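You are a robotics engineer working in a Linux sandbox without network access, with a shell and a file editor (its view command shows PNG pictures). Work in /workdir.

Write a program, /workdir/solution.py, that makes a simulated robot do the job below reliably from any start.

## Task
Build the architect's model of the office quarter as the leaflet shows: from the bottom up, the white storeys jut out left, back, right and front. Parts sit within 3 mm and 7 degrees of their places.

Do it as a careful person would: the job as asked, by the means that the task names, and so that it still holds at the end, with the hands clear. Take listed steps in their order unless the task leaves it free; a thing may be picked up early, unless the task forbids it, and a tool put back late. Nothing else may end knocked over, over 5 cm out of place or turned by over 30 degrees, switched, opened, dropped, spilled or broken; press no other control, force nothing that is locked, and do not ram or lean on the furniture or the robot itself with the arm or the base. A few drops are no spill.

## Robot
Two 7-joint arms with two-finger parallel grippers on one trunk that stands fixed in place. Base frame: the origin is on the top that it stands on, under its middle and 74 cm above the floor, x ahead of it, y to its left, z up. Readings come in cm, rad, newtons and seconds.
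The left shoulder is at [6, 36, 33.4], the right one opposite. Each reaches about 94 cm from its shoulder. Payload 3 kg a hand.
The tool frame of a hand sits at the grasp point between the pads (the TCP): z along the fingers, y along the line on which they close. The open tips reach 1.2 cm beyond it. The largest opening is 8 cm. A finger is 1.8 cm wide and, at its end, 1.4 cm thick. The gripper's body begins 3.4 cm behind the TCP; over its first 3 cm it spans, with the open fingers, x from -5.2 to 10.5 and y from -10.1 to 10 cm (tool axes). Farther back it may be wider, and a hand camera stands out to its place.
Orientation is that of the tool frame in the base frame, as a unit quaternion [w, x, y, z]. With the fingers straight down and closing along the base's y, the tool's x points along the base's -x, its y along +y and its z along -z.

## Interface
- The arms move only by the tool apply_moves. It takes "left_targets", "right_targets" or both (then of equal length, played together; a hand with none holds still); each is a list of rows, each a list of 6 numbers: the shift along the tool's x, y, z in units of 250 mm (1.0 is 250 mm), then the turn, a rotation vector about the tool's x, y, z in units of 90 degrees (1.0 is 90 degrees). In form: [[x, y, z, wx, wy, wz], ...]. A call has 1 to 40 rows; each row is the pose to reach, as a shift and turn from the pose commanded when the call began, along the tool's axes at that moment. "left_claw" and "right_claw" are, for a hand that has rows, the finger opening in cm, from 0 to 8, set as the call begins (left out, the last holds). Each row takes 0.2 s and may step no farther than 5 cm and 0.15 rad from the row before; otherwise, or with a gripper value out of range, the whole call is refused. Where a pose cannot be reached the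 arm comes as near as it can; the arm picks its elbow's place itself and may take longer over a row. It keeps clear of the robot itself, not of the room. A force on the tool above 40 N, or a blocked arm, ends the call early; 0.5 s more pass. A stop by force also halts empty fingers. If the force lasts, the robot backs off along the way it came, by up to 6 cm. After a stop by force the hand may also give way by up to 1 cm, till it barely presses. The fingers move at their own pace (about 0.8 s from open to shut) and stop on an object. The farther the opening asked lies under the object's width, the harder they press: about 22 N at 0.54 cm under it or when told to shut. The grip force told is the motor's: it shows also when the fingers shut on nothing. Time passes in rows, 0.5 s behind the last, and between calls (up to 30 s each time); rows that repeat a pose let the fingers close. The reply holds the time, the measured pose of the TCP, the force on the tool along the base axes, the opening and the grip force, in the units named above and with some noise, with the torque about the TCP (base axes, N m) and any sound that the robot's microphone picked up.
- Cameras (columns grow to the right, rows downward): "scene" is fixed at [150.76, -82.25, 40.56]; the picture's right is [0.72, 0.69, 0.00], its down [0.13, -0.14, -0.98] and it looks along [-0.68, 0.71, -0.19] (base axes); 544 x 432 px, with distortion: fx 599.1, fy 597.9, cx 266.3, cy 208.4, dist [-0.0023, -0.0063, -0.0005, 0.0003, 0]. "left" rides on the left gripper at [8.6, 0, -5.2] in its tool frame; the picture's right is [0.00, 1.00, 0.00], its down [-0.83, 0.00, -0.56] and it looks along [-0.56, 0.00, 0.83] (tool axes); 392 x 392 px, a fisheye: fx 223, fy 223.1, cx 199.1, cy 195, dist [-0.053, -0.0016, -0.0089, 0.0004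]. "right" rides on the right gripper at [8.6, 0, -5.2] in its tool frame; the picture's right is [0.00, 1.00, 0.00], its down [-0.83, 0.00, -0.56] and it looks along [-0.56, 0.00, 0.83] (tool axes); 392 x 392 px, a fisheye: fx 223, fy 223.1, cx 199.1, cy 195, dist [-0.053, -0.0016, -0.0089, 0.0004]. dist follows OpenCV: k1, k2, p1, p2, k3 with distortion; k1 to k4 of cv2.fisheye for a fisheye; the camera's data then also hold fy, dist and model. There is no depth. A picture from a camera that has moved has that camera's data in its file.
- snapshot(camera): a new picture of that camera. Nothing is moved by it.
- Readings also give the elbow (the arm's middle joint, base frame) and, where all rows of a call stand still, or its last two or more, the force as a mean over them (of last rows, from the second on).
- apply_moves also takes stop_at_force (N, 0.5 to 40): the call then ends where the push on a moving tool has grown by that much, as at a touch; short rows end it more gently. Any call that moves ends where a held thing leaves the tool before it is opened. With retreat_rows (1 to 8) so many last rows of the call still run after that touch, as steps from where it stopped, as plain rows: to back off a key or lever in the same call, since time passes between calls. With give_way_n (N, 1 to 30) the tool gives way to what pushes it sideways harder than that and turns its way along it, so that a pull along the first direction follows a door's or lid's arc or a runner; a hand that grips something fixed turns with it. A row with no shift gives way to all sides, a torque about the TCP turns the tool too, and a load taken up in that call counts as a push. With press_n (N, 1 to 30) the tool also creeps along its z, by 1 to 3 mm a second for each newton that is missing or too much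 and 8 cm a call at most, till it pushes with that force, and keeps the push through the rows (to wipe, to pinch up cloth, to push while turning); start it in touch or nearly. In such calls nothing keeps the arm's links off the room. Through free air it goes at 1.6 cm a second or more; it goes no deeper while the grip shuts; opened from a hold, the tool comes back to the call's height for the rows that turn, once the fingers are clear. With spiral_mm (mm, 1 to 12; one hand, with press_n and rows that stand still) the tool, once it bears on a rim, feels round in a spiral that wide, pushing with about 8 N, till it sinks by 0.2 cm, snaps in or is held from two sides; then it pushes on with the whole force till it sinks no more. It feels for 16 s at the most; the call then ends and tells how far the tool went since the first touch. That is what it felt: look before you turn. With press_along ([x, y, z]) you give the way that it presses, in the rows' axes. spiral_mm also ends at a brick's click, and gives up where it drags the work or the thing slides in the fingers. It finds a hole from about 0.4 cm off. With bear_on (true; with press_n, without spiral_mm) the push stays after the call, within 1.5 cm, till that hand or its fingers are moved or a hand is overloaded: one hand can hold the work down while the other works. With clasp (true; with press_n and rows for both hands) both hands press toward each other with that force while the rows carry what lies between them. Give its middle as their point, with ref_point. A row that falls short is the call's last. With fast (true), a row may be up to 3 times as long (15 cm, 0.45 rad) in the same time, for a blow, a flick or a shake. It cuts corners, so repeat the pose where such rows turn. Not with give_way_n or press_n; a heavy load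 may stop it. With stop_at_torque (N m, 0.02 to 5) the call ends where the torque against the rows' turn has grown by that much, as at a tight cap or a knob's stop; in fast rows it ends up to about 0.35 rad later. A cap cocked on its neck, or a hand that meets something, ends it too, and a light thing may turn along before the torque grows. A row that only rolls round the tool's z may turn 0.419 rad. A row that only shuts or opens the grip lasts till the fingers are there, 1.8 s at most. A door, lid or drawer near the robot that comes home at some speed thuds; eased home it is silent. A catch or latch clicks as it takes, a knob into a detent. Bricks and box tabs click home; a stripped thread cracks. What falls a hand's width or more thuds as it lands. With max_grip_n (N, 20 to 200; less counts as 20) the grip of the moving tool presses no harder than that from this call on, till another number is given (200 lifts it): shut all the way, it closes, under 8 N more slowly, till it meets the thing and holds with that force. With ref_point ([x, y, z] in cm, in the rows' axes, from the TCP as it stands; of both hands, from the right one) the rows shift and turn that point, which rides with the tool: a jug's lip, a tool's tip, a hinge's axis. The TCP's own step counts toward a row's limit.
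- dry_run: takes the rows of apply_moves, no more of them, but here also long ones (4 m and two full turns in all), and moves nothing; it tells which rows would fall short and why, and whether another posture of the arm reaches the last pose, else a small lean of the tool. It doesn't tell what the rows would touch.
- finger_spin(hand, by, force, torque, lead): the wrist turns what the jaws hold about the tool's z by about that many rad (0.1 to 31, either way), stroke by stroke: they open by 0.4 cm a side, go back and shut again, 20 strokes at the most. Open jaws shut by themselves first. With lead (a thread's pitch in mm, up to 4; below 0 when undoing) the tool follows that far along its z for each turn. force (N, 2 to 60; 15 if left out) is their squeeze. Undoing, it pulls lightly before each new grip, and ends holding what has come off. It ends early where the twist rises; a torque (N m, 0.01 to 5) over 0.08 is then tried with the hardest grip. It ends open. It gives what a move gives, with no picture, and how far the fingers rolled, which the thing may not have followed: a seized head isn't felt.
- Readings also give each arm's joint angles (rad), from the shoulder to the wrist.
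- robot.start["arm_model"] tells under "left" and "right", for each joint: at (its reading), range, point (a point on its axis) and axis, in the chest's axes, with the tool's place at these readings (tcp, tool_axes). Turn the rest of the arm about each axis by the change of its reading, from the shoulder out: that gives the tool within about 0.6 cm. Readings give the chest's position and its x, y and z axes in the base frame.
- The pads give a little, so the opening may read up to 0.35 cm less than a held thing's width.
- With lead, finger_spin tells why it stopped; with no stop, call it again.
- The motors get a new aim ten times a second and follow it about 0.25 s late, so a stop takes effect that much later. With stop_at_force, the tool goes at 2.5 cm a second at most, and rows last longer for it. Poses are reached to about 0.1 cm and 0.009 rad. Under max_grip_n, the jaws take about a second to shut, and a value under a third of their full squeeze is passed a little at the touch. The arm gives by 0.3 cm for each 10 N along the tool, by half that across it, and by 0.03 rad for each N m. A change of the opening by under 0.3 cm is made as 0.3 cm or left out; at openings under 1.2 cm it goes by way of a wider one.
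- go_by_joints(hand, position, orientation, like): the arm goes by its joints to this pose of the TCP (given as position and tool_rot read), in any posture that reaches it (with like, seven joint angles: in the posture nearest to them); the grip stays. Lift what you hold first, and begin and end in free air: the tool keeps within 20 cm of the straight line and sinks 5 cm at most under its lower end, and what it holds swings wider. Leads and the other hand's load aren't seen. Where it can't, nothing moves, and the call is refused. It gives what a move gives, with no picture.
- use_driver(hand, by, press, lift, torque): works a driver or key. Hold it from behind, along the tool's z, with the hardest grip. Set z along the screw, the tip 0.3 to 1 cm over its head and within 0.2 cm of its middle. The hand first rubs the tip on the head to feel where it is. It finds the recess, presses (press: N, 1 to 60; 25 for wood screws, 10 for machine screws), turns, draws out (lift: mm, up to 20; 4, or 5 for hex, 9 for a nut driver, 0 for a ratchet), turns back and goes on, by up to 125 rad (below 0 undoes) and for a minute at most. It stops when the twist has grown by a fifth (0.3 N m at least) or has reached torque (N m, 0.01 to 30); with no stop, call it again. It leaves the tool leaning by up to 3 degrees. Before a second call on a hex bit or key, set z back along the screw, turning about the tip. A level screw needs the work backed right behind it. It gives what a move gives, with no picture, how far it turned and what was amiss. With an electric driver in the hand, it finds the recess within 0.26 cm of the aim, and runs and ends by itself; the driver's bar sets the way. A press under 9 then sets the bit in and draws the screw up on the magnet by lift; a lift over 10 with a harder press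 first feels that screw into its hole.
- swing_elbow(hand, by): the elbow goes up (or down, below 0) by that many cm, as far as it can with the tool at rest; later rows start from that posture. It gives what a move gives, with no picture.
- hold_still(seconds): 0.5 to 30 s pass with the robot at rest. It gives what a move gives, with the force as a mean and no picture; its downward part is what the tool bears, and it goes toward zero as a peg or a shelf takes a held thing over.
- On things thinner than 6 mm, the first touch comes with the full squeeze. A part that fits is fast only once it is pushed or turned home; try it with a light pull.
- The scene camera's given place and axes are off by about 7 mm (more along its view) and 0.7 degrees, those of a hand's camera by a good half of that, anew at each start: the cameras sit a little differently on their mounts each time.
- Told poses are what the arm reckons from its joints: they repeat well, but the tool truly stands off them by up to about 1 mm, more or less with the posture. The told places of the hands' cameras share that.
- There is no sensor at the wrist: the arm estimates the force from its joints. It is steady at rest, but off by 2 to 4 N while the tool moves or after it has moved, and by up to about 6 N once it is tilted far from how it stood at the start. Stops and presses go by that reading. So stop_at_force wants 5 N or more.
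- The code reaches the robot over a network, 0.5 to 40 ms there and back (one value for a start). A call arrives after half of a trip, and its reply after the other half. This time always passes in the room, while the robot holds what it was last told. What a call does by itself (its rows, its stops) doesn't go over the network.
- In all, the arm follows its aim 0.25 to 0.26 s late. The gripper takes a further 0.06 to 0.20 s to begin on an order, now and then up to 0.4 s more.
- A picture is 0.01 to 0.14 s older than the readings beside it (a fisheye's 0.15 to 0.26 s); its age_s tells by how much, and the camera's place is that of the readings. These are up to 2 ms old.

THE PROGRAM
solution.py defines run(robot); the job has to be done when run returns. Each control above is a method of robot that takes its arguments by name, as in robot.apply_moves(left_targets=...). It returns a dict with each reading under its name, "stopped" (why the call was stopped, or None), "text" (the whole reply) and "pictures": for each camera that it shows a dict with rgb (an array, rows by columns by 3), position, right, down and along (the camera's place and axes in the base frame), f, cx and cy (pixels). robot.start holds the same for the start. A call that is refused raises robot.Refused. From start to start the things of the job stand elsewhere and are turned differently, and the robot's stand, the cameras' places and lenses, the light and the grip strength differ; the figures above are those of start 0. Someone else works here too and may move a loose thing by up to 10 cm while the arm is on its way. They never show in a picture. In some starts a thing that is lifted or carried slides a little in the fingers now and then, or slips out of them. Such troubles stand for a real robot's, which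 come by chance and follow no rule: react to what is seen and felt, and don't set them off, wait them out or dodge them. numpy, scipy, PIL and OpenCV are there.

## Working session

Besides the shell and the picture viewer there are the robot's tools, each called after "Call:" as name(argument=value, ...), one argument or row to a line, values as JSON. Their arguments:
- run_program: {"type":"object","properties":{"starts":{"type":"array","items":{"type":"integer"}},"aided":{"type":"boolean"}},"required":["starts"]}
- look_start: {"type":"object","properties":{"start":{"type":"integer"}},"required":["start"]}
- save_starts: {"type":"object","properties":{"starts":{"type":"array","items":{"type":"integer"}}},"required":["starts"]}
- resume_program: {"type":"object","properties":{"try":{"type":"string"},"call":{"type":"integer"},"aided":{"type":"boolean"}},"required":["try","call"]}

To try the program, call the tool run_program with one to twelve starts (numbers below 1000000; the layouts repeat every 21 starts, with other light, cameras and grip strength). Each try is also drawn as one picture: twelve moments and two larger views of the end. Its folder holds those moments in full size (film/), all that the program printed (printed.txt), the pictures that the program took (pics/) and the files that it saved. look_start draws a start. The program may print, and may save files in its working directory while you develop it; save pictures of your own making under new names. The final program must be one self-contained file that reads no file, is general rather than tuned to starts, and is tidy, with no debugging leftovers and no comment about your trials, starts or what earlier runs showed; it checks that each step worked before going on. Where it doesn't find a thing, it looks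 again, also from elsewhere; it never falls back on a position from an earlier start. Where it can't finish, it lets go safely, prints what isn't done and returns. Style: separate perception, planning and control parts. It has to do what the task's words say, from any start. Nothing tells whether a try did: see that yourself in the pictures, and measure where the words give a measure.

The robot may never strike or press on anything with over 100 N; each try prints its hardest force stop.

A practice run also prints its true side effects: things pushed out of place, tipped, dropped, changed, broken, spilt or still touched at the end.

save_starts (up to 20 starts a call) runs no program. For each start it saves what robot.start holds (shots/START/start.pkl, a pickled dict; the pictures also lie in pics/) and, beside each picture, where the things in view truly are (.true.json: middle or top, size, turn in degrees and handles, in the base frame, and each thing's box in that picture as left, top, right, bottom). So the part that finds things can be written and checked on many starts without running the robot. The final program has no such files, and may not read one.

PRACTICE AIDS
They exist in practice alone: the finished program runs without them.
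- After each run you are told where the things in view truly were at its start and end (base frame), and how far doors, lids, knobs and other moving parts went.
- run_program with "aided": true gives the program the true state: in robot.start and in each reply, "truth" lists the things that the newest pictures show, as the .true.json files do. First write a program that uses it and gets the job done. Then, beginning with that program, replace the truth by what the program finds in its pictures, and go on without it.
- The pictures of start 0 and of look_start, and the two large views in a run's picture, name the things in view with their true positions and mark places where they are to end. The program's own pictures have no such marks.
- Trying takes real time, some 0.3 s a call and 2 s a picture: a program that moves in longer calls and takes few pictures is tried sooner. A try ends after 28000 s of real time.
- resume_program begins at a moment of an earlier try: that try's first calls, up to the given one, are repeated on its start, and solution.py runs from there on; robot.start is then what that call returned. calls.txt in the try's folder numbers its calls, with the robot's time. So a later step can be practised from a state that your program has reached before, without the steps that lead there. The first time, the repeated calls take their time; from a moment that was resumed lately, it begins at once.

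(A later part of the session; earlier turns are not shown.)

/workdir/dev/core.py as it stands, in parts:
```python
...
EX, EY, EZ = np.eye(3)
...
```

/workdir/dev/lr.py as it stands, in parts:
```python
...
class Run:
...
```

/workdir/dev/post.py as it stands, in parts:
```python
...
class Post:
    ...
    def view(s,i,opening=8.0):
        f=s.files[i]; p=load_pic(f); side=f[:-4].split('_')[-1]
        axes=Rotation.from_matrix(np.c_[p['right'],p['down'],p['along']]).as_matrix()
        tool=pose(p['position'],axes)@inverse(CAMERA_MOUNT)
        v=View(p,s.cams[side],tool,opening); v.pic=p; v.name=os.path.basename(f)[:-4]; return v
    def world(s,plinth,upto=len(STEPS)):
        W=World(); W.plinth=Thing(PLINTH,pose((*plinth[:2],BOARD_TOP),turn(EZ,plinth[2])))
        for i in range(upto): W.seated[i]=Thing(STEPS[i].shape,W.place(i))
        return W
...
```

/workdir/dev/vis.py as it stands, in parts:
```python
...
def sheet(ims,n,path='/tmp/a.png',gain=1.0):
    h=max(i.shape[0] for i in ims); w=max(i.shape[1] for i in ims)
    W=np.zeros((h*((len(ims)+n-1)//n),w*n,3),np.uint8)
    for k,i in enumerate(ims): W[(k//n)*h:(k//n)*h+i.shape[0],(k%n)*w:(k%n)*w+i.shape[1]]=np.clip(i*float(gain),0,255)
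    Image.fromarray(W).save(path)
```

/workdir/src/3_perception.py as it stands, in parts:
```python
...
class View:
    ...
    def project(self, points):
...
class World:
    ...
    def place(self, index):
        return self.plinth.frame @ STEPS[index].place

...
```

```bash
cd /workdir/dev; sed -n 880,952p ../runs/024_start1030/log.txt | cut -c1-170 | grep -v "plinth True" | head -70;  sed -n 1113,1134p ../runs/024_start1030/log.txt | cut -c1-170; cat sh.py
```

```text
[1584 c838 p253] TROUBLE staged drop [49.08 13.36 14.25]
[1599 c848 p257]   track spire score 0.44 (was 0.49) seen 30 moved [-0.1  -0.07 -0.   -0.89 -0.26  0.  ] 
[1599 c848 p257]   track solar roof score 0.71 (was 0.60) seen 131 moved [ 0.04  0.02 -0.01  0.67 -0.17  0.07] 
[1599 c848 p257] find tower top 0.4s 
      0.50 [50.67 18.08  5.11] lean 180.0 yaw 41.8 
[1610 c855 p260] look_closer 
      0.47 [50.65 18.05  5.12] lean 180.0 yaw 42.0 
[1610 c855 p260] LOOKED [49.08 13.36 14.25] 2s missing [] 
      tower top 0.47 [50.65 18.05  5.12] lean 180.0 yaw 42.0 
[1610 c855 p260] ==== check_model
[1624 c865 p264]   track wing floor score 0.40 (was 0.55) seen 382 moved [-0.   -0.01  0.    0.02 -0.01 -0.01] 
[1624 c865 p264]   confirm upper wing floor True [0.04 0.84]
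[1624 c865 p264]   track dome score 0.66 (was 0.60) seen 128 moved [-0.03 -0.01  0.02 -0.14  0.09 -0.12] 
[1624 c865 p264]   confirm dome True [0.07 0.82]
[1624 c865 p264]   track footbridge score 0.44 (was 0.55) seen 113 moved [-0.02  0.03  0.    0.17  0.17 -0.01] 
[1624 c865 p264]   confirm footbridge True [0.09 1.04]
[1624 c865 p264]   track tree score 0.48 (was 0.66) seen 74 moved [-0.27  0.3   0.   -1.23 -1.16 -0.05] 
[1624 c865 p264]   confirm tree 1 True [0.44 2.34]
[1624 c865 p264] INSPECT tree 1
[1636 c873 p267]   track tree score 0.43 (was 0.66) seen 85 moved [-0.01  0.01  0.01 -1.56 -0.72  0.03] 
[1636 c873 p267]   confirm tree 1 True [0.49 2.3 ]
[1636 c873 p267]   track tree score 0.53 (was 0.59) seen 77 moved [ 0.08  0.04 -0.01 -0.67 -0.29 -0.06] 
[1636 c873 p267]   confirm tree 2 True [0.12 3.54]
[1636 c873 p267] INSPECT tree 2
[1638 c873 p267] route right None 2.6s [ 50.   -43.98  30.41]
[1638 c873 p267] UNWIND right [50.11 17.42 14.58] [ 0.08  1.04  1.05  1.51 -0.8   1.15 -0.4 ]
[1642 c875 p267]   elbow right [ 0.81  0.49  0.04  1.3   0.12  1.4  -0.84]
[1645 c877 p267]   elbow right [-0.16 -0.27 -0.01  2.44 -0.01  0.98 -1.75]
[1654 c883 p269]   elbow left [-0.32 -0.22  0.01  2.4   0.01  0.97 -1.88]
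[1657 c885 p270]   track tree score 0.46 (was 0.59) seen 70 moved [-0.08 -0.06  0.01  0.91 -0.59  0.44] 
[1657 c885 p270]   confirm tree 2 True [0.13 3.28]
[1657 c885 p270]   track tree score 0.58 (was 0.51) seen 65 moved [ 0.03 -0.03 -0.   -0.32 -0.41  0.02] 
[1657 c885 p270]   confirm tree 3 True [0.1  1.19]
[1657 c885 p270]   track tree score 0.54 (was 0.57) seen 72 moved [ 0.04 -0.04 -0.01 -0.87 -0.31 -0.1 ] 
[1657 c885 p270]   confirm tree 4 True [0.09 2.39]
[1657 c885 p270]   track roof garden score 0.61 (was 0.61) seen 211 moved [ 0.02 -0.01  0.02  0.1  -0.06 -0.16] 
[1657 c885 p270]   confirm roof garden True [0.06 0.27]
[1658 c885 p270] PLAN none 0.4s
[1659 c885 p270]   stance 1.0s None
[1660 c885 p270]   stance 1.4s None
[1660 c885 p270] HINDRANCES [] 2s
[1660 c885 p270] ==== straighten tree 1
[1661 c885 p270]   stance 1.0s None
[1661 c885 p270] TROUBLE the leaning tree cannot be set upright, so it has to be planted anew None
[1662 c885 p270] HINDRANCES [] 1s
[1662 c885 p270] ==== step 6 tree 1
[1663 c885 p270] PLAN none 0.4s
[1663 c885 p270] PLAN none 0.4s
[1664 c885 p270] PLAN none 0.5s
[1664 c885 p270] PLAN none 1.3s
[1677 c894 p274]   track solar roof score 0.63 (was 0.60) seen 218 moved [-0.03 -0.04 -0.02 -0.2  -0.23  0.06] 
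[1677 c894 p274]   track tower top score 0.53 (was 0.47) seen 132 moved [ 0.   -0.02  0.02  0.34 -0.3  -0.3 ] 
[1684 c894 p274] find tree 6.5s 
      0.29 [47.39 20.42  8.43] lean 162.9 yaw 1.3  
      0.27 [56.89  0.6   2.84] lean 45.6 yaw -162.8 
[1711 c909 p280] look_closer 
      0.25 [47.49 21.05  8.34] lean 158.7 yaw 53.8 
[1711 c909 p280] LOOKED [48.31 20.2   4.1 ] 9s missing [] 
      tree 0.25 [47.49 21.05  8.34] lean 158.7 yaw 53.8 
[1717 c909 p280] PLAN none 3.9s
[1717 c909 p280] RESCUE tree False 4.0s
[1719 c909 p280] HINDRANCES [] 1s
[1719 c909 p280] ==== step 6 tree 1
[1720 c909 p280] PLAN none 0.4s
[1720 c909 p280] PLAN none 0.4s
[1721 c909 p280] PLAN none 0.7s
[1721 c909 p280] PLAN none 1.4s
[1721 c909 p280] DRAG tree [47.49 21.05  8.34] lean 158.7 yaw 53.8 0s None
[2128 c1041 p313] ==== step 6 tree 1
[2133 c1041 p313] PLAN tree cost 12.0 seats True 4.2s
      pick right c2.5 tcp [47.69 20.78  8.24] lean 9 yaw 131 w0.5 o2.3 hold [0.39 0.   0.27]
      drop left c1.4 tcp [48.72 19.87  5.38] lean 15 yaw 30 w2.3 o4.1 hold [0.09 0.   3.77] 
      meet right c2.5 tcp [ 53.52 -12.    21.  ] lean 70 yaw -88 w0.5 o2.3 hold [0.39 0.   0.27] 
      meet left c1.4 tcp [53.26 -8.51 21.29] lean 70 yaw -44 w2.3 o4.1 hold [0.09 0.   3.77]
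[2139 c1044 p314]   track solar roof score 0.56 (was 0.60) seen 42 moved [ 0.01 -0.01 -0.    0.16 -0.04  0.45] 
[2139 c1044 p314]   track tree score 0.35 (was 0.25) seen 47 moved [ 0.08 -0.1   0.    0.94 -1.53  1.02] 
[2141 c1046 p314]   feel False left to go [ 0.02 -0.02 -0.  ] F [ 1.7  0.3 -1.9] 
[2142 c1047 p315]   track solar roof score 0.46 (was 0.60) seen 85 moved [-0.02  0.01 -0.01  0.08  0.19  0.09] 
[2142 c1047 p315]   track tree score 0.34 (was 0.25) seen 97 moved [-0.01 -0.02  0.01  0.18 -1.    0.52] 
[2142 c1047 p315]   track storey score 0.48 (was 0.49) seen 132 moved [ 0.07 -0.02 -0.   -0.01  0.2   0.15] 
[2144 c1049 p315]   feel False left to go [ 0.02 -0.01 -0.05] F [ 2.1 -1.9 -1.4] 
[2145 c1051 p315]   closed False 0.0 22.9
[2147 c1053 p315] TROUBLE the fingers did not close on the tree [48.06 20.32  6.04]
[2157 c1062 p319]   plinth True 0.49 seen 865 [49.06 12.81  0.91] lean 0.0 yaw 89.9
[2158 c1062 p319]   track solar roof score 0.63 (was 0.60) seen 220 moved [ 0.02  0.02 -0.02 -0.24 -0.25  0.22] 
[2158 c1062 p319]   track storey score 0.43 (was 0.49) seen 223 moved [ 0.03  0.04 -0.   -0.73  0.21 -0.08] 
[2163 c1062 p319] find tree 5.1s
[2168 c1062 p319] find tree 4.7s
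[2182 c1069 p322] look_closer
[2182 c1069 p322] LOOKED [48.06 20.32  6.04] 11s missing ['tree']
"""sh.py RUN FROM TO [MAX]: contact sheet of a clean run's pictures."""
from post import *
d='/workdir/runs/'+sys.argv[1]
num=lambda f:int(os.path.basename(f).split('_')[0])
fs=[f for f in sorted(glob.glob(d+'/pics/*.png'),key=num) if int(sys.argv[2])<=num(f)<=int(sys.argv[3])]
ims=[]
for f in fs[:int(sys.argv[4]) if sys.argv[4:] else 12]:
    p=load_pic(f); im=p['rgb'].copy(); im=np.clip(im*(120/np.median(im[60:300,60:330])),0,255).astype(np.uint8)
    axes=Rotation.from_matrix(np.c_[p['right'],p['down'],p['along']]).as_matrix(); t=(pose(p['position'],axes)@inverse(CAMERA_MOUNT))[:3,3]
    cv2.putText(im,'%s %s'%(os.path.basename(f)[:-4],t.round(0)),(3,385),0,.5,(255,255,0)); ims.append(im)
vis.sheet(ims,4)
```

```bash
cd /workdir/dev; cat > t_x.py <<'EOF'
from scene import *
r=Run('024_start1030'); ims=[]
for n in (265,266,277,278,316,318,320,321):
    v=r.view(n); W=r.world(n); c=W.place(6)[:3,3]+3*EZ; px=v.project(c[None])[0] if not isinstance(v.project(c[None]),tuple) else v.project(c[None])[0][0]
    u,w=int(px[0]),int(px[1]); im=np.pad(r.P[n]['pic']['rgb'],((80,80),(80,80),(0,0)))[w:w+160,u:u+160]
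    im=cv2.resize(im,None,fx=2,fy=2,interpolation=cv2.INTER_CUBIC); cv2.putText(im,str(n),(3,14),0,.5,(255,255,0)); ims.append(im)
vis.sheet(ims,4)
EOF
python3 t_x.py; sed -n '/^def plausibility/,/^class Thing/p' ../src/3_perception.py
```

```text
def plausibility(shape, frame, solids):
    """Near 1 where a part rests on something, less where it would float, cut into things or tip over."""
    points = transform(frame, np.r_[shape.skin, [shape.anchor]])
    gaps = Body(solids + TABLE.solids).distances(points)
    floating, cutting = max(gaps.min() - 0.1, 0), max(-gaps.min() - 0.15, 0)
    support = cv2.convexHull(points[gaps < max(gaps.min(), 0) + 0.2, :2].astype(np.float32))
    tipping = max(-cv2.pointPolygonTest(support, tuple(points[-1, :2]), True) - 0.3, 0)
    return ((0.5 + 0.5 * np.exp(-(floating / 0.4) ** 2)) * (0.8 + 0.2 * np.exp(-(tipping / 0.4) ** 2))
            * np.exp(-(cutting / 0.6) ** 2))


def levelled(shape, frame):
    """The pose turned so that the part lies on a face or stands, if it nearly does; else None."""
    axis = 2 if shape.is_round else np.abs(frame[2, :3]).argmax()
    up = frame[:3, axis] * np.sign(frame[2, axis])
    if degrees_between(up, EZ) > (50 if shape.is_round else 8):
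        return None
    return anchored(shape, transform(frame, shape.anchor), rotation_onto(up, EZ) @ frame[:3, :3])


def top_patch(shape, frame, view, solids):
    """The brightness of an upright block's top, in a square round its stud; None if that is not seen well."""
    points = transform(frame, grid(2 * shape.anchor * EZ, 1.2, 0.15))
    ray = view.eye - points.mean(0)
    is_close = np.linalg.norm(ray) <= 32 and degrees_between(ray, frame[:3, 2]) <= 55
    if not is_close or view.sees(points[::6], solids).mean() < 0.9:
        return None
    return view.tones(view.project(points).reshape(17, 17, 2))[..., 0]


def turned_by_marks(shape, frame, views, solids):
    """A level block's pose, turned so that its stud or its dark socket is where the views show one."""
    def turned(frame, axis):
        return frame @ anchored(shape, shape.anchor, turn(axis, 180))

    def roughness(patch):
        patch = cv2.GaussianBlur(patch, (0, 0), 0.7)
        return np.log(sum(np.mean(np.diff(patch, 2, axis) ** 2) for axis in (0, 1)) + 1e-9) / 2

    def darkness(patch):
        return np.percentile(np.r_[patch[[0, -1]], patch.T[[0, -1]]], 40) - np.percentile(patch[4:-4, 4:-4], 80)

    if shape not in BLOCKS or abs(frame[2, 2]) < 0.7:
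        return frame
    upright = frame if frame[2, 2] > 0 else turned(frame, EX)
    ends = [upright, turned(upright, EZ)][:2 if shape.symmetry == 1 else 1]
    rows = [[top_patch(shape, end, view, solids) for end in ends] for view in views]
    rows = [row for row in rows if all(patch is not None for patch in row)]
    if not rows:
        return frame
    end = int(np.mean([roughness(row[-1]) - roughness(row[0]) for row in rows]) > 0.5)
    is_over = np.median([darkness(row[end]) for row in rows]) > 0.25 if len(rows) > 1 else frame[2, 2] < 0
    return turned(ends[end], EX) if is_over else ends[end]


def settle(shape, frame, views, solids, reaches=(4, 3, 2, 2)):
    """Fits a loose part, both freely and as resting on what is under it, and takes the likelier."""
    def rated(result, bonus=1.0):
        return result._replace(score=result.score * plausibility(shape, result.frame, solids) * bonus)

    free = fit(shape, frame, views, solids, belief(0.7, 12), reaches)
    marked = turned_by_marks(shape, free.frame, views, solids)
    fits = [rated(free if np.allclose(marked, free.frame)
                  else fit(shape, marked, views, solids, belief(0.7, 12), (3, 2)))]
    level = levelled(shape, fits[0].frame)
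    for start, lean in [(fits[0].frame, 5)] + [(level, 0.1)] * (level is not None):
        grounds = [0, BOARD_TOP, BOARD_TOP + PLINTH_TOP] + [RACK_TOP - TREE_DEPTH] * (shape.is_peg and start is level)
        for rise in np.subtract(grounds, transform(start, shape.skin)[:, 2].min()):
            if abs(rise) < 0.5:
                prior = belief((0.7, 0.7, 0.03), (lean, lean, 12))
                resting = fit(shape, raised(start, rise), views, solids, prior, (3, 2))
                fits.append(rated(resting, 1.06 + 0.08 * shape.is_peg if start is level else 1.02))
    return best_of(fits)


def distinct_best(shape, rotations, scores, degrees, count):
    """Indices of the best scores, with rotations that differ by so much, or give another outline."""
    scores, least = scores.copy(), max(0.06, 0.8 * scores.max())
    while count > 0 and scores.max() > least:
        index, count = scores.argmax(), count - 1
        yield index
        cosines = np.einsum("rij,ij->rj", rotations, rotations[index])
        scores[(cosines[:, 2] if shape.is_round else np.abs(cosines).min(1)) > np.cos(np.radians(degrees))] = 0


def guesses(shape, seed, views):
    """Likely poses of a part whose anchor lies near a seed point, the best first."""
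    rotations = rest_rotations(shape)
    scores, anchors = best_poses(shape, rotations, [seed + EZ * z for z in (-0.9, 0, 0.9)], 1.5, 0.3, views[:3])
    for index in distinct_best(shape, rotations, scores, 30, 3):
        turned = np.vstack([LEANS @ turn(EZ, yaw) @ rotations[index] for yaw in (-6, 0, 6)])
        levels = [anchors[index] + EZ * z for z in (-0.6, -0.3, 0, 0.3, 0.6)]
        fine, places = best_poses(shape, turned, levels, 0.45, 0.15, views[:3])
        for best in distinct_best(shape, turned, fine, 10, 3):
            yield anchored(shape, places[best], turned[best])


def examine(shape, seed, views, solids):
    """The best fit of a part whose anchor lies near a seed point."""
    views = best_views(views, seed + EZ, solids, 4)
    fits = []
    for frame in guesses(shape, seed, views) if len(views) > 1 else ():
        fits.append(settle(shape, frame, views, solids))
        best = best_of(fits)
        likeness = max(result.edges * np.sqrt(result.colour) for result in fits)
        if best.score > SURE + (0.25 if shape.is_peg else 0.05) or likeness < DOUBTFUL - 0.2 + 0.06 * min(len(fits), 4):
            break
    if not fits or best.score < DOUBTFUL / 2:
        return None
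    others = [settle(shape, frame, views, solids, (3, 2)) for frame in lookalikes(shape, best.frame)]
    return max([best, *others], key=lambda result: result.score * (1.15 if result.frame[2, 2] > 0.8 else 1))


def locate_near(shape, frames, views, solids):
    """The best fit of a part at or near one of some poses, turned about its own axis as little as may be."""
    anchor = transform(frames[0], shape.anchor)
    best = best_of(fit(shape, frame, views, solids, belief(0.3, 4)) for frame in frames)
    for shift in (0 * EX, EX, -EX, EY, -EY):
        if best.score <= SURE:
            best = best_of([best, examine(shape, anchor + 2 * shift, views, solids)])
    variants = best.frame @ shape.symmetries
    return best._replace(frame=variants[np.einsum("rij,ij->r", variants[:, :3, :3], frames[0][:3, :3]).argmax()])


class Search:
    """Looks for parts at the points of a space, in a set of views."""

    def __init__(self, world, views, points):
        self.world, self.views, self.points = world, views, points
        self.sights = []
        for view in views:
            near = np.flatnonzero(unit(view.eye - points)[:, 2] > 0.7)
            near = near[view.sees(points[near])]
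            weights = np.linalg.norm(points[near] - view.eye, axis=1) ** -4.0
            self.sights.append((near, np.rint(view.project(points[near])).astype(int), weights))

    def promise(self, shape):
        known = [thing for thing in self.world.things if thing is not self.world.board]
        total, weight = np.zeros((2, len(self.points)))
        for view, (near, pixels, weights) in zip(self.views, self.sights):
            view.paint_maps.clear()
            total[near] += weights * view.seed_map(shape, known)[pixels[:, 1], pixels[:, 0]]
            weight[near] += weights
        return total / (weight + 40.0 ** -4)

    def find(self, shape, count):
        """Poses for parts of a kind apart from what is known, the best first. It stops once count of them are sure."""
        promise, solids = self.promise(shape), self.world.solids()
        index = np.flatnonzero(promise > 0.15 * promise.max())
        promise, points = promise[index], self.points[index]
        for solid in solids:
            promise[solid.distance(points) < 0.3] = 0
        found, reach = [], 1.6 + 0.5 * shape.solids[0].radius
        for tried in range(45 + 10 * count):
            enough = SURE if tried < 14 + 6 * count else LIKELY
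            if not promise.any() or sum(result.score > enough for result in found) >= count:
                break
            seed = points[promise.argmax()]
            promise[np.abs(points - seed).max(1) < 1.6] = 0
            result = examine(shape, seed, self.views, solids)
            result = result and self.world.credit(shape, result)
            if result is None or result.score < DOUBTFUL / 2:
                promise[np.linalg.norm((points - seed)[:, :2], axis=1) < reach] *= 0.7
            if result is None or result.score < DOUBTFUL:
                continue
            rivals = [other for other in found if same_place(shape, result.frame, other.frame)]
            if all(result.score > other.score for other in rivals):
                found = [other for other in found if not any(other is rival for rival in rivals)] + [result]
            gaps = shape.solids[0].distance(transform(inverse(result.frame), points))
            promise[gaps < 2.0] *= 0.5 if rivals or result.score > SURE else 0.8
            promise[gaps < 1.0] *= result.score < SURE
        return sorted(found, key=lambda result: -result.score)


def beyond_doubt(shape, result):
    """Whether a find needs no closer look. From afar, round parts' slants and blocks' sockets are hard to tell."""
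    if shape.is_peg:
        return shape is not SPIRE and result.score > SURE + 0.1
    return result.frame[2, 2] > 0.8 and result.score > SURE + 0.1 * shape.is_round


def same_place(shape, frame, other):
    """Whether two parts of a kind would cut into each other."""
    core = shape.anchor + 0.6 * (shape.solids[0].corners - shape.anchor)
    return shape.solids[0].distance(transform(inverse(other) @ frame, core)).min() < 0


def count_alike(things, shape, frame):
    """How many of the things are of a shape and at about a pose."""
    return sum(thing.shape is shape and same_place(shape, frame, thing.frame) for thing in things)


def scan(shape, rotations, middle, reach, views, solids, prior):
    """The best fit of a large thing whose anchor lies at the height of a middle, and within reach of it."""
    rough = []
    for square in grid(middle, reach, 3.0):
        scores, anchors = best_poses(shape, rotations, [square], 1.2, 0.6, views)
        rough += [(scores[index], anchored(shape, anchors[index], rotations[index]))
                  for index in np.argsort(-scores)[:2]]
    starts = [frame for _, frame in sorted(rough, key=lambda entry: -entry[0])[:20]]
    return best_of(fit(shape, start, views, solids, prior, (8, 6, 4, 3, 2, 2)) for start in starts)


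class Thing:
```

View /tmp/a.png

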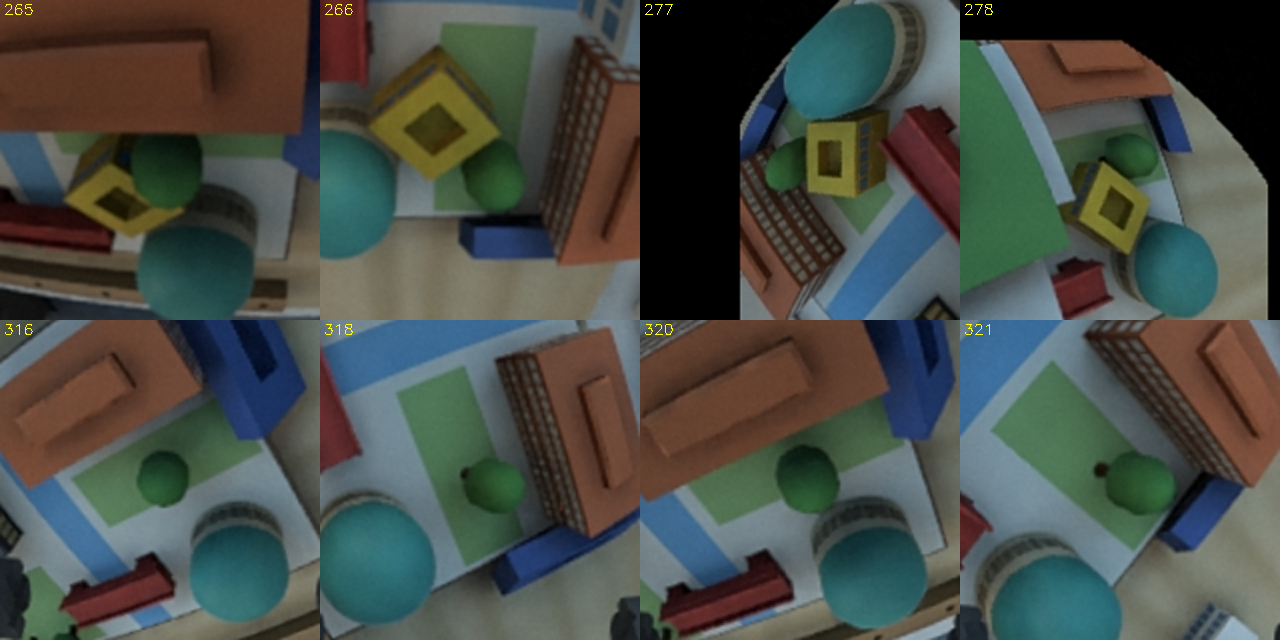

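```bash
cd /workdir; grep -n "RACK\|hole\|socket\|stud" src/2_kit.py src/1_geometry.py | cut -c1-190; sed -n '/^class Solid/,/^class Body/p' src/1_geometry.py; sed -n '/^def leaflet_steps/,$p' src/2_kit.py; grep -n "^SURE\|LIKELY *,\|DOUBTFUL *=" src/3_perception.py | head -3
```

```text
src/2_kit.py:9:    "hole": (-1.8, 0.1, 0.0), "walnut": (-1.2, 0.2, -0.02), "board": (-0.35, 0.15, 0.026),
src/2_kit.py:125:    def add_stud(self, centre, half, paint, weight=0.5):
src/2_kit.py:126:        """A chamfered stud; half is its radius, or its half length and half width."""
src/2_kit.py:136:    def add_socket(self, half, paint):
src/2_kit.py:179:BOARD_TOP, RACK_TOP, PLINTH_TOP = 0.9, 2.4, 1.8
src/2_kit.py:188:def make_block(name, size, paint, symmetry, stud=STUD, socket=STUD, windows=None, jut=0.0):
src/2_kit.py:189:    """A block with its socket at the origin; it juts out along x by so much more than the other way.
src/2_kit.py:199:    shape.add_socket(np.add(socket, 0.07), paint)
src/2_kit.py:200:    if stud:
src/2_kit.py:201:        shape.add_stud((0, 0, size[2]), stud, paint)
src/2_kit.py:225:    shape = make_block("tower top", (3.4, 3.4, 2.4), "yellow", 4, stud=None, windows=(1.2, 1, "glass"))
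src/2_kit.py:226:    shape.add_disc((0, 0, 2.4), HOLE_RADIUS, "hole", "yellow")
src/2_kit.py:247:    shape.add_stud((0, 0, 2.2), 0.75, "cream")
src/2_kit.py:248:    shape.add_socket(0.82, "cream")
src/2_kit.py:257:    shape.add_socket(0.82, "teal")
src/2_kit.py:326:        shape.add_panel((2.6 * side, BRIDGE_SITE[1], PLINTH_TOP), EX * 0.65, EY * 1.05, "hole", "grey")
src/2_kit.py:329:        shape.add_disc((*site, PLINTH_TOP), HOLE_RADIUS, "hole", "lawn")
src/2_kit.py:334:        shape.add_stud((*site, PLINTH_TOP), half, "plot", 0.2)
src/2_kit.py:339:    """The board that the kit lies on, with the rack for the pegs. To the hands its holes are one slot."""
src/2_kit.py:343:    shape.add_box((-12.5, -13.2, BOARD_TOP), (12.5, -10.8, RACK_TOP), "rack")
src/2_kit.py:345:        shape.add_disc((x, -12, RACK_TOP), 0.3, "hole", "rack")
src/2_kit.py:348:                        [(-12.8, RACK_TOP), (-12, RACK_TOP - TREE_DEPTH), (-11.2, RACK_TOP)]]
src/2_kit.py:378:# the index of the step whose part carries it, and how far it sinks over a stud or into a hole.
class Solid:
    """A convex body, as the half spaces normals . p + offsets <= 0."""

    def __init__(self, corners, planes=None):
        self.corners = np.asarray(corners, float)
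        if planes is None:
            planes = np.unique(ConvexHull(self.corners).equations.round(5), axis=0)
        self.normals, self.offsets = planes[:, :3], planes[:, 3]
        self.centre = (self.corners.min(0) + self.corners.max(0)) / 2
        self.radius = np.linalg.norm(self.corners - self.centre, axis=1).max()

    @classmethod
    def box(cls, low, high):
        planes = np.c_[np.r_[np.eye(3), -np.eye(3)], np.r_[-np.asarray(high, float), low]]
        return cls(list(itertools.product(*zip(low, high))), planes)

    @classmethod
    def lathe(cls, profile, sides=16):
        angles = np.arange(sides) * 2 * np.pi / sides
        return cls([(r * np.cos(a), r * np.sin(a), z) for r, z in profile for a in angles])

    def placed(self, frame):
        normals = self.normals @ frame[:3, :3].T
        return Solid(transform(frame, self.corners), np.c_[normals, self.offsets - normals @ frame[:3, 3]])

    def distance(self, points):
        """A lower bound of each point's distance from the body, negative inside."""
        return (points @ self.normals.T + self.offsets).max(-1)

    def hides(self, eye, points, shrink=0.04):
        """Which of the points the body hides from the eye."""
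        rays = points - eye
        along = np.clip(rays @ (self.centre - eye) / np.sum(rays * rays, 1), 0, 1)
        hidden = np.linalg.norm(eye + along[:, None] * rays - self.centre, axis=1) < self.radius
        if hidden.any():
            rate = rays[hidden] @ self.normals.T
            rate[np.abs(rate) < 1e-9] = 1e-9
            crossing = -(self.normals @ eye + self.offsets + shrink) / rate
            enter = np.where(rate < 0, crossing, 0).max(1).clip(0)
            leave = np.where(rate > 0, crossing, 1).min(1).clip(None, 1)
            hidden[hidden] = enter < leave
        return hidden

    def skin(self, spacing):
        """Points along the edges of the body and across its faces."""
        edges = {tuple(sorted(pair))
                 for face in ConvexHull(self.corners).simplices for pair in itertools.combinations(face, 2)}
        return np.vstack([np.linspace(start, end, 2 + int(np.linalg.norm(end - start) / spacing))
                          for start, end in self.corners[sorted(edges)]])


class Body:
def leaflet_steps():
    steps = []

    def stack(site, layers):
        height, carrier = PLINTH_TOP, None
        for name, shape, yaw in layers:
            depth = {TREE: TREE_DEPTH, BRIDGE: BRIDGE_DEPTH, SPIRE: SPIRE_DEPTH}.get(shape)
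            steps.append(Step(name, shape, pose((*site, height - (depth or 0)), turn(EZ, yaw)), carrier,
                              depth or STUD_HEIGHT))
            height, carrier = height + shape.solids[0].corners[:, 2].max(), len(steps) - 1

    stack(WING_SITE, [("lower wing floor", WING, 0), ("upper wing floor", WING, 0), ("solar roof", ROOF, 0)])
    stack(HALL_SITE, [("round hall", HALL, 0), ("dome", DOME, 0)])
    stack(BRIDGE_SITE, [("footbridge", BRIDGE, 0)])
    for number, site in enumerate(TREE_SITES, 1):
        stack(site, [(f"tree {number}", TREE, 0)])
    stack(TOWER_SITE, [("lobby block", LOBBY, 0),
                       ("storey jutting left", STOREY, 180), ("storey jutting back", STOREY, 90),
                       ("storey jutting right", STOREY, 0), ("storey jutting front", STOREY, -90),
                       ("roof garden", GARDEN, 0), ("tower top", TOP, 0), ("spire", SPIRE, 0)])
    return steps


STEPS = leaflet_steps()

# The parts by kind, from the plainest to tell apart to the hardest.
KIT = {shape: sum(step.shape is shape for step in STEPS)
       for shape in (WING, ROOF, DOME, BRIDGE, TOP, GARDEN, TREE, LOBBY, HALL, STOREY, SPIRE)}


9:SURE, LIKELY, DOUBTFUL = 0.45, 0.36, 0.22
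```

```bash
cd /workdir/dev; grep -n "==== \|PLAN [a-mo-z]\|TROUBLE\|DRAG\|STAGED\|LOOKED\|pick \|^      t[or][we]" ../runs/024_start1031/log.txt | sed -n '/STAGED tower/,$p' | cut -c1-150 | head -95
```

```text
765:[1467 c732 p205] STAGED tower top [47.14 12.67 14.25]
766:[1470 c735 p205] TROUBLE staged drop [47.14 12.67 14.25]
774:[1500 c754 p212] LOOKED [47.14 12.67 14.25] 2s missing [] 
775:      tower top 0.42 [50.48 16.9   5.1 ] lean 180.0 yaw 17.2 
776:[1500 c754 p212] ==== check_model
795:[1516 c764 p216] ==== step 16 tower top
806:[1566 c780 p223] LOOKED [50.48 16.9   3.9 ] 5s missing [] 
807:      tower top 0.40 [50.49 16.91  5.11] lean 180.0 yaw 17.3 
809:[1566 c780 p223] ==== step 16 tower top
814:[1583 c780 p223] DRAG tower top [50.49 16.91  5.11] lean 180.0 yaw 17.3 0s None
817:[1627 c780 p223] PLAN tree cost 15.2 seats False 1.2s
818:      pick left c4.6 tcp [48.38 20.61  5.87] lean 28 yaw -3 w2.6 o4.4 hold [-0.24 -0.38  4.26]
830:[1654 c789 p225] TROUBLE the tree slipped out of the fingers [48.   20.31  4.05]
842:[1711 c820 p238] LOOKED [48.   20.31  4.05] 11s missing ['tree']
845:[1802 c820 p238] PLAN dome cost 2.0 seats False 1.6s
846:      pick left c0.8 tcp [54.05 20.9   6.42] lean 1 yaw 15 w5.0 o6.8 hold [-0.    0.    1.48]
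859:[1844 c833 p241] PLAN tower top cost 15.5 seats False 1.4s
860:      pick left c3.8 tcp [49.77 16.57  4.9 ] lean 30 yaw 17 w3.4 o5.2 hold [-0.64  0.    0.22]
866:[1857 c838 p242] TROUBLE the hand met something on its way to the tower top [50.48 16.79  3.93]
881:[1943 c877 p258] LOOKED [50.48 16.79  3.93] 20s missing ['tree'] 
882:      tower top 0.35 [50.43 16.75  5.1 ] lean 180.0 yaw 17.5 
884:[1951 c877 p258] PLAN tower top cost 14.5 seats False 1.1s
885:      pick left c3.4 tcp [49.56 16.47  5.  ] lean 15 yaw -163 w3.4 o5.2 hold [ 0.   -0.91  0.11]
891:[1968 c883 p259] TROUBLE the hand met something on its way to the tower top [50.44 16.71  3.92]
905:[2045 c921 p275] LOOKED [50.44 16.71  3.92] 15s missing ['tree'] 
906:      tower top 0.29 [50.44 16.74  5.1 ] lean 180.0 yaw 17.0 
910:[2117 c921 p275] PLAN round hall cost 2.0 seats False 0.8s
911:      pick left c0.6 tcp [53.93 20.95  4.16] lean 0 yaw -134 w5.0 o6.8 hold [-0.    0.    1.43]
926:[2164 c936 p278] PLAN footbridge cost 5.5 seats False 0.4s
927:      pick right c4.3 tcp [53.62 13.14  4.38] lean 1 yaw -179 w7.2 o8.0 hold [ 0.   -0.    2.83]
940:[2202 c953 p281] TROUBLE the tower top could not be moved away None
941:[2202 c953 p281] ==== check_model
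956:[2221 c963 p285] ==== step 3 round hall
957:[2221 c963 p285] PLAN round hall cost 1.0 seats True 0.3s
958:      pick left c0.6 tcp [63.18 37.56  2.42] lean 0 yaw -0 w5.0 o6.8 hold [-0.    0.    1.43]
978:[2263 c981 p289] ==== step 4 dome
979:[2263 c981 p289] PLAN dome cost 1.4 seats True 0.2s
980:      pick left c0.9 tcp [54.2  37.35  2.46] lean 0 yaw -16 w5.0 o6.8 hold [-0.    0.    1.48]
1000:[2318 c996 p293] PLAN roof garden cost 2.4 seats False 3.6s
1001:      pick left c0.8 tcp [45.23  7.02 16.12] lean 1 yaw 1 w5.0 o6.8 hold [0.   0.   1.53]
1013:[2361 c1009 p296] PLAN storey cost 2.1 seats False 2.3s
1014:      pick left c0.5 tcp [46.51  7.06 13.68] lean 0 yaw 1 w5.0 o6.8 hold [1.3  0.   1.53]
1025:[2400 c1023 p299] PLAN storey cost 2.3 seats False 2.2s
1026:      pick right c0.6 tcp [45.19  8.24 11.28] lean 1 yaw 92 w5.0 o6.8 hold [1.3  0.   1.53]
1038:[2429 c1037 p302] ==== step 5 footbridge
1039:[2431 c1037 p302] PLAN tower top cost 12.3 seats False 1.6s
1040:      pick left c1.9 tcp [50.51 16.74  4.25] lean 0 yaw 18 w3.4 o5.2 hold [0.   0.   0.87]
1042:[2431 c1037 p302] PLAN tower top cost 12.3 seats False 1.6s
1043:      pick left c1.9 tcp [50.51 16.74  4.25] lean 0 yaw 18 w3.4 o5.2 hold [0.   0.   0.87]
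1049:[2445 c1043 p303] TROUBLE the hand met something on its way to the tower top [50.38 16.76  3.92]
1060:[2498 c1066 p313] LOOKED [50.38 16.76  3.92] 17s missing ['tree'] 
1061:      tower top 0.27 [50.45 16.72  5.1 ] lean 180.0 yaw 16.7 
1062:[2498 c1066 p313] ==== check_model
1076:[2515 c1076 p317] PLAN tower top cost 14.3 seats False 1.6s
1077:      pick left c3.9 tcp [50.45 16.72  4.23] lean 0 yaw 17 w3.4 o5.2 hold [0.   0.   0.87]
1084:[2527 c1082 p318] TROUBLE the hand met something on its way to the tower top [50.41 16.76  3.91]
1105:[2634 c1142 p340] LOOKED [50.41 16.76  3.91] 24s missing ['tree'] 
1106:      tower top 0.46 [50.   16.69  5.1 ] lean 180.0 yaw 18.9 
1108:[2635 c1142 p340] ==== step 5 footbridge
1109:[2636 c1142 p340] PLAN tower top cost 13.5 seats False 1.2s
1110:      pick left c3.2 tcp [48.86 16.3   5.03] lean 0 yaw 19 w3.4 o5.2 hold [ 0.   -1.2   0.07]
1112:[2636 c1142 p340] PLAN tower top cost 13.5 seats False 1.2s
1113:      pick left c3.2 tcp [48.86 16.3   5.03] lean 0 yaw 19 w3.4 o5.2 hold [ 0.   -1.2   0.07]
1119:[2646 c1147 p341] TROUBLE the hand met something on its way to the tower top [49.94 16.77  3.9 ]
1140:[2742 c1206 p363] LOOKED [49.94 16.77  3.9 ] 21s missing ['tree'] 
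1141:      tower top 0.48 [49.99 16.72  5.1 ] lean 180.0 yaw 18.9 
1142:[2742 c1206 p363] ==== check_model
1173:[2792 c1241 p376] PLAN tower top cost 15.6 seats False 1.7s
1174:      pick left c5.2 tcp [48.85 16.33  5.03] lean 0 yaw 19 w3.4 o5.2 hold [ 0.   -1.2   0.07]
1181:[2805 c1247 p377] TROUBLE the hand met something on its way to the tower top [49.99 16.77  3.91]
1199:[2876 c1290 p393] LOOKED [49.99 16.77  3.91] 15s missing ['tree'] 
1200:      tower top 0.45 [50.05 16.69  5.1 ] lean 180.0 yaw 18.9 
1202:[2877 c1290 p393] ==== step 5 footbridge
1203:[2878 c1290 p393] PLAN tower top cost 16.4 seats False 1.4s
1204:      pick left c6.1 tcp [48.92 16.3   5.03] lean 0 yaw -161 w3.4 o5.2 hold [ 0.   -1.2   0.07]
1206:[2878 c1290 p393] PLAN tower top cost 16.4 seats False 1.4s
1207:      pick left c6.1 tcp [48.92 16.3   5.03] lean 0 yaw -161 w3.4 o5.2 hold [ 0.   -1.2   0.07]
1213:[2891 c1296 p394] TROUBLE the hand met something on its way to the tower top [49.98 16.68  3.9 ]
1231:[2977 c1350 p416] LOOKED [49.98 16.68  3.9 ] 18s missing ['tree'] 
1232:      tower top 0.46 [50.03 16.72  5.1 ] lean 180.0 yaw 18.9 
1233:[2977 c1350 p416] ==== check_model
1262:[3024 c1386 p429] PLAN tower top cost 18.2 seats False 1.7s
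1263:      pick left c7.9 tcp [48.9  16.33  5.03] lean 0 yaw 19 w3.4 o5.2 hold [ 0.   -1.2   0.07]
1270:[3034 c1392 p430] TROUBLE the hand met something on its way to the tower top [49.95 16.75  3.9 ]
1282:[3089 c1417 p440] LOOKED [49.95 16.75  3.9 ] 20s missing ['tree'] 
1283:      tower top 0.45 [50.   16.68  5.1 ] lean 180.0 yaw 18.5 
1285:[3090 c1417 p440] ==== step 5 footbridge
1286:[3092 c1417 p440] PLAN tower top cost 19.1 seats False 1.7s
1287:      pick left c8.8 tcp [48.86 16.3   5.03] lean 0 yaw -161 w3.4 o5.2 hold [ 0.   -1.2   0.07]
1289:[3092 c1417 p440] PLAN tower top cost 19.1 seats False 1.8s
1290:      pick left c8.8 tcp [48.86 16.3   5.03] lean 0 yaw -161 w3.4 o5.2 hold [ 0.   -1.2   0.07]
1296:[3103 c1423 p441] TROUBLE the hand met something on its way to the tower top [50.   16.66  3.91]
1313:[3167 c1464 p457] LOOKED [50.   16.66  3.91] 15s missing ['tree'] 
1314:      tower top 0.47 [50.01 16.7   5.1 ] lean 180.0 yaw 18.8 
1315:[3167 c1464 p457] ==== check_model
```

```bash
cd /workdir/dev; sed -n 817,842p ../runs/024_start1031/log.txt | cut -c1-170;  sed -n 1039,1049p ../runs/024_start1031/log.txt | cut -c1-170; cat > crop.py <<'EOF'
"""crop.py RUN x,y,z N...: crops round a point."""
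from scene import *
r=Run(sys.argv[1]); ims=[]; c=np.array(eval(sys.argv[2]),float)
for n in map(int,sys.argv[3:]):
    v=r.view(n); u,w=v.project(c[None])[0].astype(int).clip(0,391); im=np.pad(r.P[n]['pic']['rgb'],((80,80),(80,80),(0,0)))[w:w+160,u:u+160]
    im=cv2.resize(im,None,fx=2,fy=2,interpolation=cv2.INTER_CUBIC); cv2.putText(im,str(n),(3,14),0,.5,(255,255,0)); ims.append(im)
vis.sheet(ims,4)
EOF
python3 crop.py 024_start1031 49.5,18,4 221 223 224 226 228 302 304 306
```

```text
[1627 c780 p223] PLAN tree cost 15.2 seats False 1.2s
      pick left c4.6 tcp [48.38 20.61  5.87] lean 28 yaw -3 w2.6 o4.4 hold [-0.24 -0.38  4.26]
      drop left c10.6 tcp [48.59 37.43  5.16] lean 29 yaw -33 w2.6 o4.4 hold [-0.24 -0.38  4.26]
[1642 c782 p224]   track spire score 0.48 (was 0.49) seen 32 moved [ 0.08 -0.01  0.   -0.03 -0.66 -0.  ] 
[1642 c782 p224]   track tower top score 0.39 (was 0.40) seen 55 moved [ 0.03 -0.02  0.   -0.14 -0.1  -0.27] 
[1643 c782 p224]   track tree score 0.41 (was 0.51) seen 29 moved [ 0.01 -0.    0.01  0.62  0.52  0.03] 
[1644 c784 p224]   feel False left to go [-0.    0.02 -0.  ] F [-1.3  2.7  0.7] 
[1645 c785 p225]   track spire score 0.51 (was 0.49) seen 63 moved [ 0.05 -0.03  0.   -0.97 -0.67 -0.01] 
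[1645 c785 p225]   track tower top score 0.37 (was 0.40) seen 113 moved [ 0.    0.    0.   -0.26 -0.13 -0.18] 
[1645 c785 p225]   track tree score 0.41 (was 0.51) seen 60 moved [-0.03  0.02  0.01  0.94  1.19 -0.05] 
[1647 c787 p225]   feel False left to go [-0.02  0.02  0.01] F [0.  1.5 1.2] 
[1650 c788 p225]   closed True 2.31 32.4
[1654 c789 p225]    stopped: stopped in row 4 (left hand): the held thing left the tool;  .. ow 4 (left hand): the held thing left the tool; the commanded pose is now the
[1654 c789 p225] TROUBLE the tree slipped out of the fingers [48.   20.31  4.05]
[1667 c797 p229]   plinth True 0.44 seen 796 [48.6  13.02  0.91] lean 0.0 yaw 91.1
[1667 c797 p229]   track spire score 0.44 (was 0.49) seen 70 moved [-0.02 -0.04 -0.    0.15  0.87  0.01] 
[1667 c797 p229]   track tower top score 0.47 (was 0.40) seen 138 moved [-0.09 -0.18  0.01  0.08 -0.12  0.25] 
[1671 c797 p229] find tree 4.3s 
      0.27 [51.99  0.95  2.81] lean 43.9 yaw -178.1 
[1683 c804 p232] look_closer
[1688 c804 p232] find tree 4.0s 
      0.27 [51.99  0.95  2.81] lean 43.9 yaw -178.1 
[1699 c811 p234]   elbow left [-0.32 -0.22  0.01  2.4   0.    0.97 -1.88]
[1702 c813 p235] look_closer
[1711 c820 p238] look_closer
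[1711 c820 p238] LOOKED [48.   20.31  4.05] 11s missing ['tree']
[2431 c1037 p302] PLAN tower top cost 12.3 seats False 1.6s
      pick left c1.9 tcp [50.51 16.74  4.25] lean 0 yaw 18 w3.4 o5.2 hold [0.   0.   0.87]
      drop left c10.4 tcp [64.72 36.04  2.43] lean 0 yaw -0 w3.4 o5.2 hold [0.   0.   0.87]
[2431 c1037 p302] PLAN tower top cost 12.3 seats False 1.6s
      pick left c1.9 tcp [50.51 16.74  4.25] lean 0 yaw 18 w3.4 o5.2 hold [0.   0.   0.87]
      drop left c10.4 tcp [64.72 36.04  2.43] lean 0 yaw -0 w3.4 o5.2 hold [0.   0.   0.87]
[2436 c1040 p303]   track spire score 0.53 (was 0.49) seen 48 moved [-0.    0.03  0.   -0.15 -0.16  0.01] 
[2436 c1040 p303]   track tower top score 0.49 (was 0.29) seen 57 moved [-0.12  0.02  0.    0.14 -0.35 -1.31] 
[2440 c1042 p303]    stopped: stopped in row 11 (left hand): the force on the tool changed ..  as was asked; the commanded pose now lies on the row's line, as far along a
[2440 c1042 p303]   feel True left to go [-0.11  0.01 -2.83] F [ 2.2 -0.8  2.9] 
[2445 c1043 p303] TROUBLE the hand met something on its way to the tower top [50.38 16.76  3.92]
```

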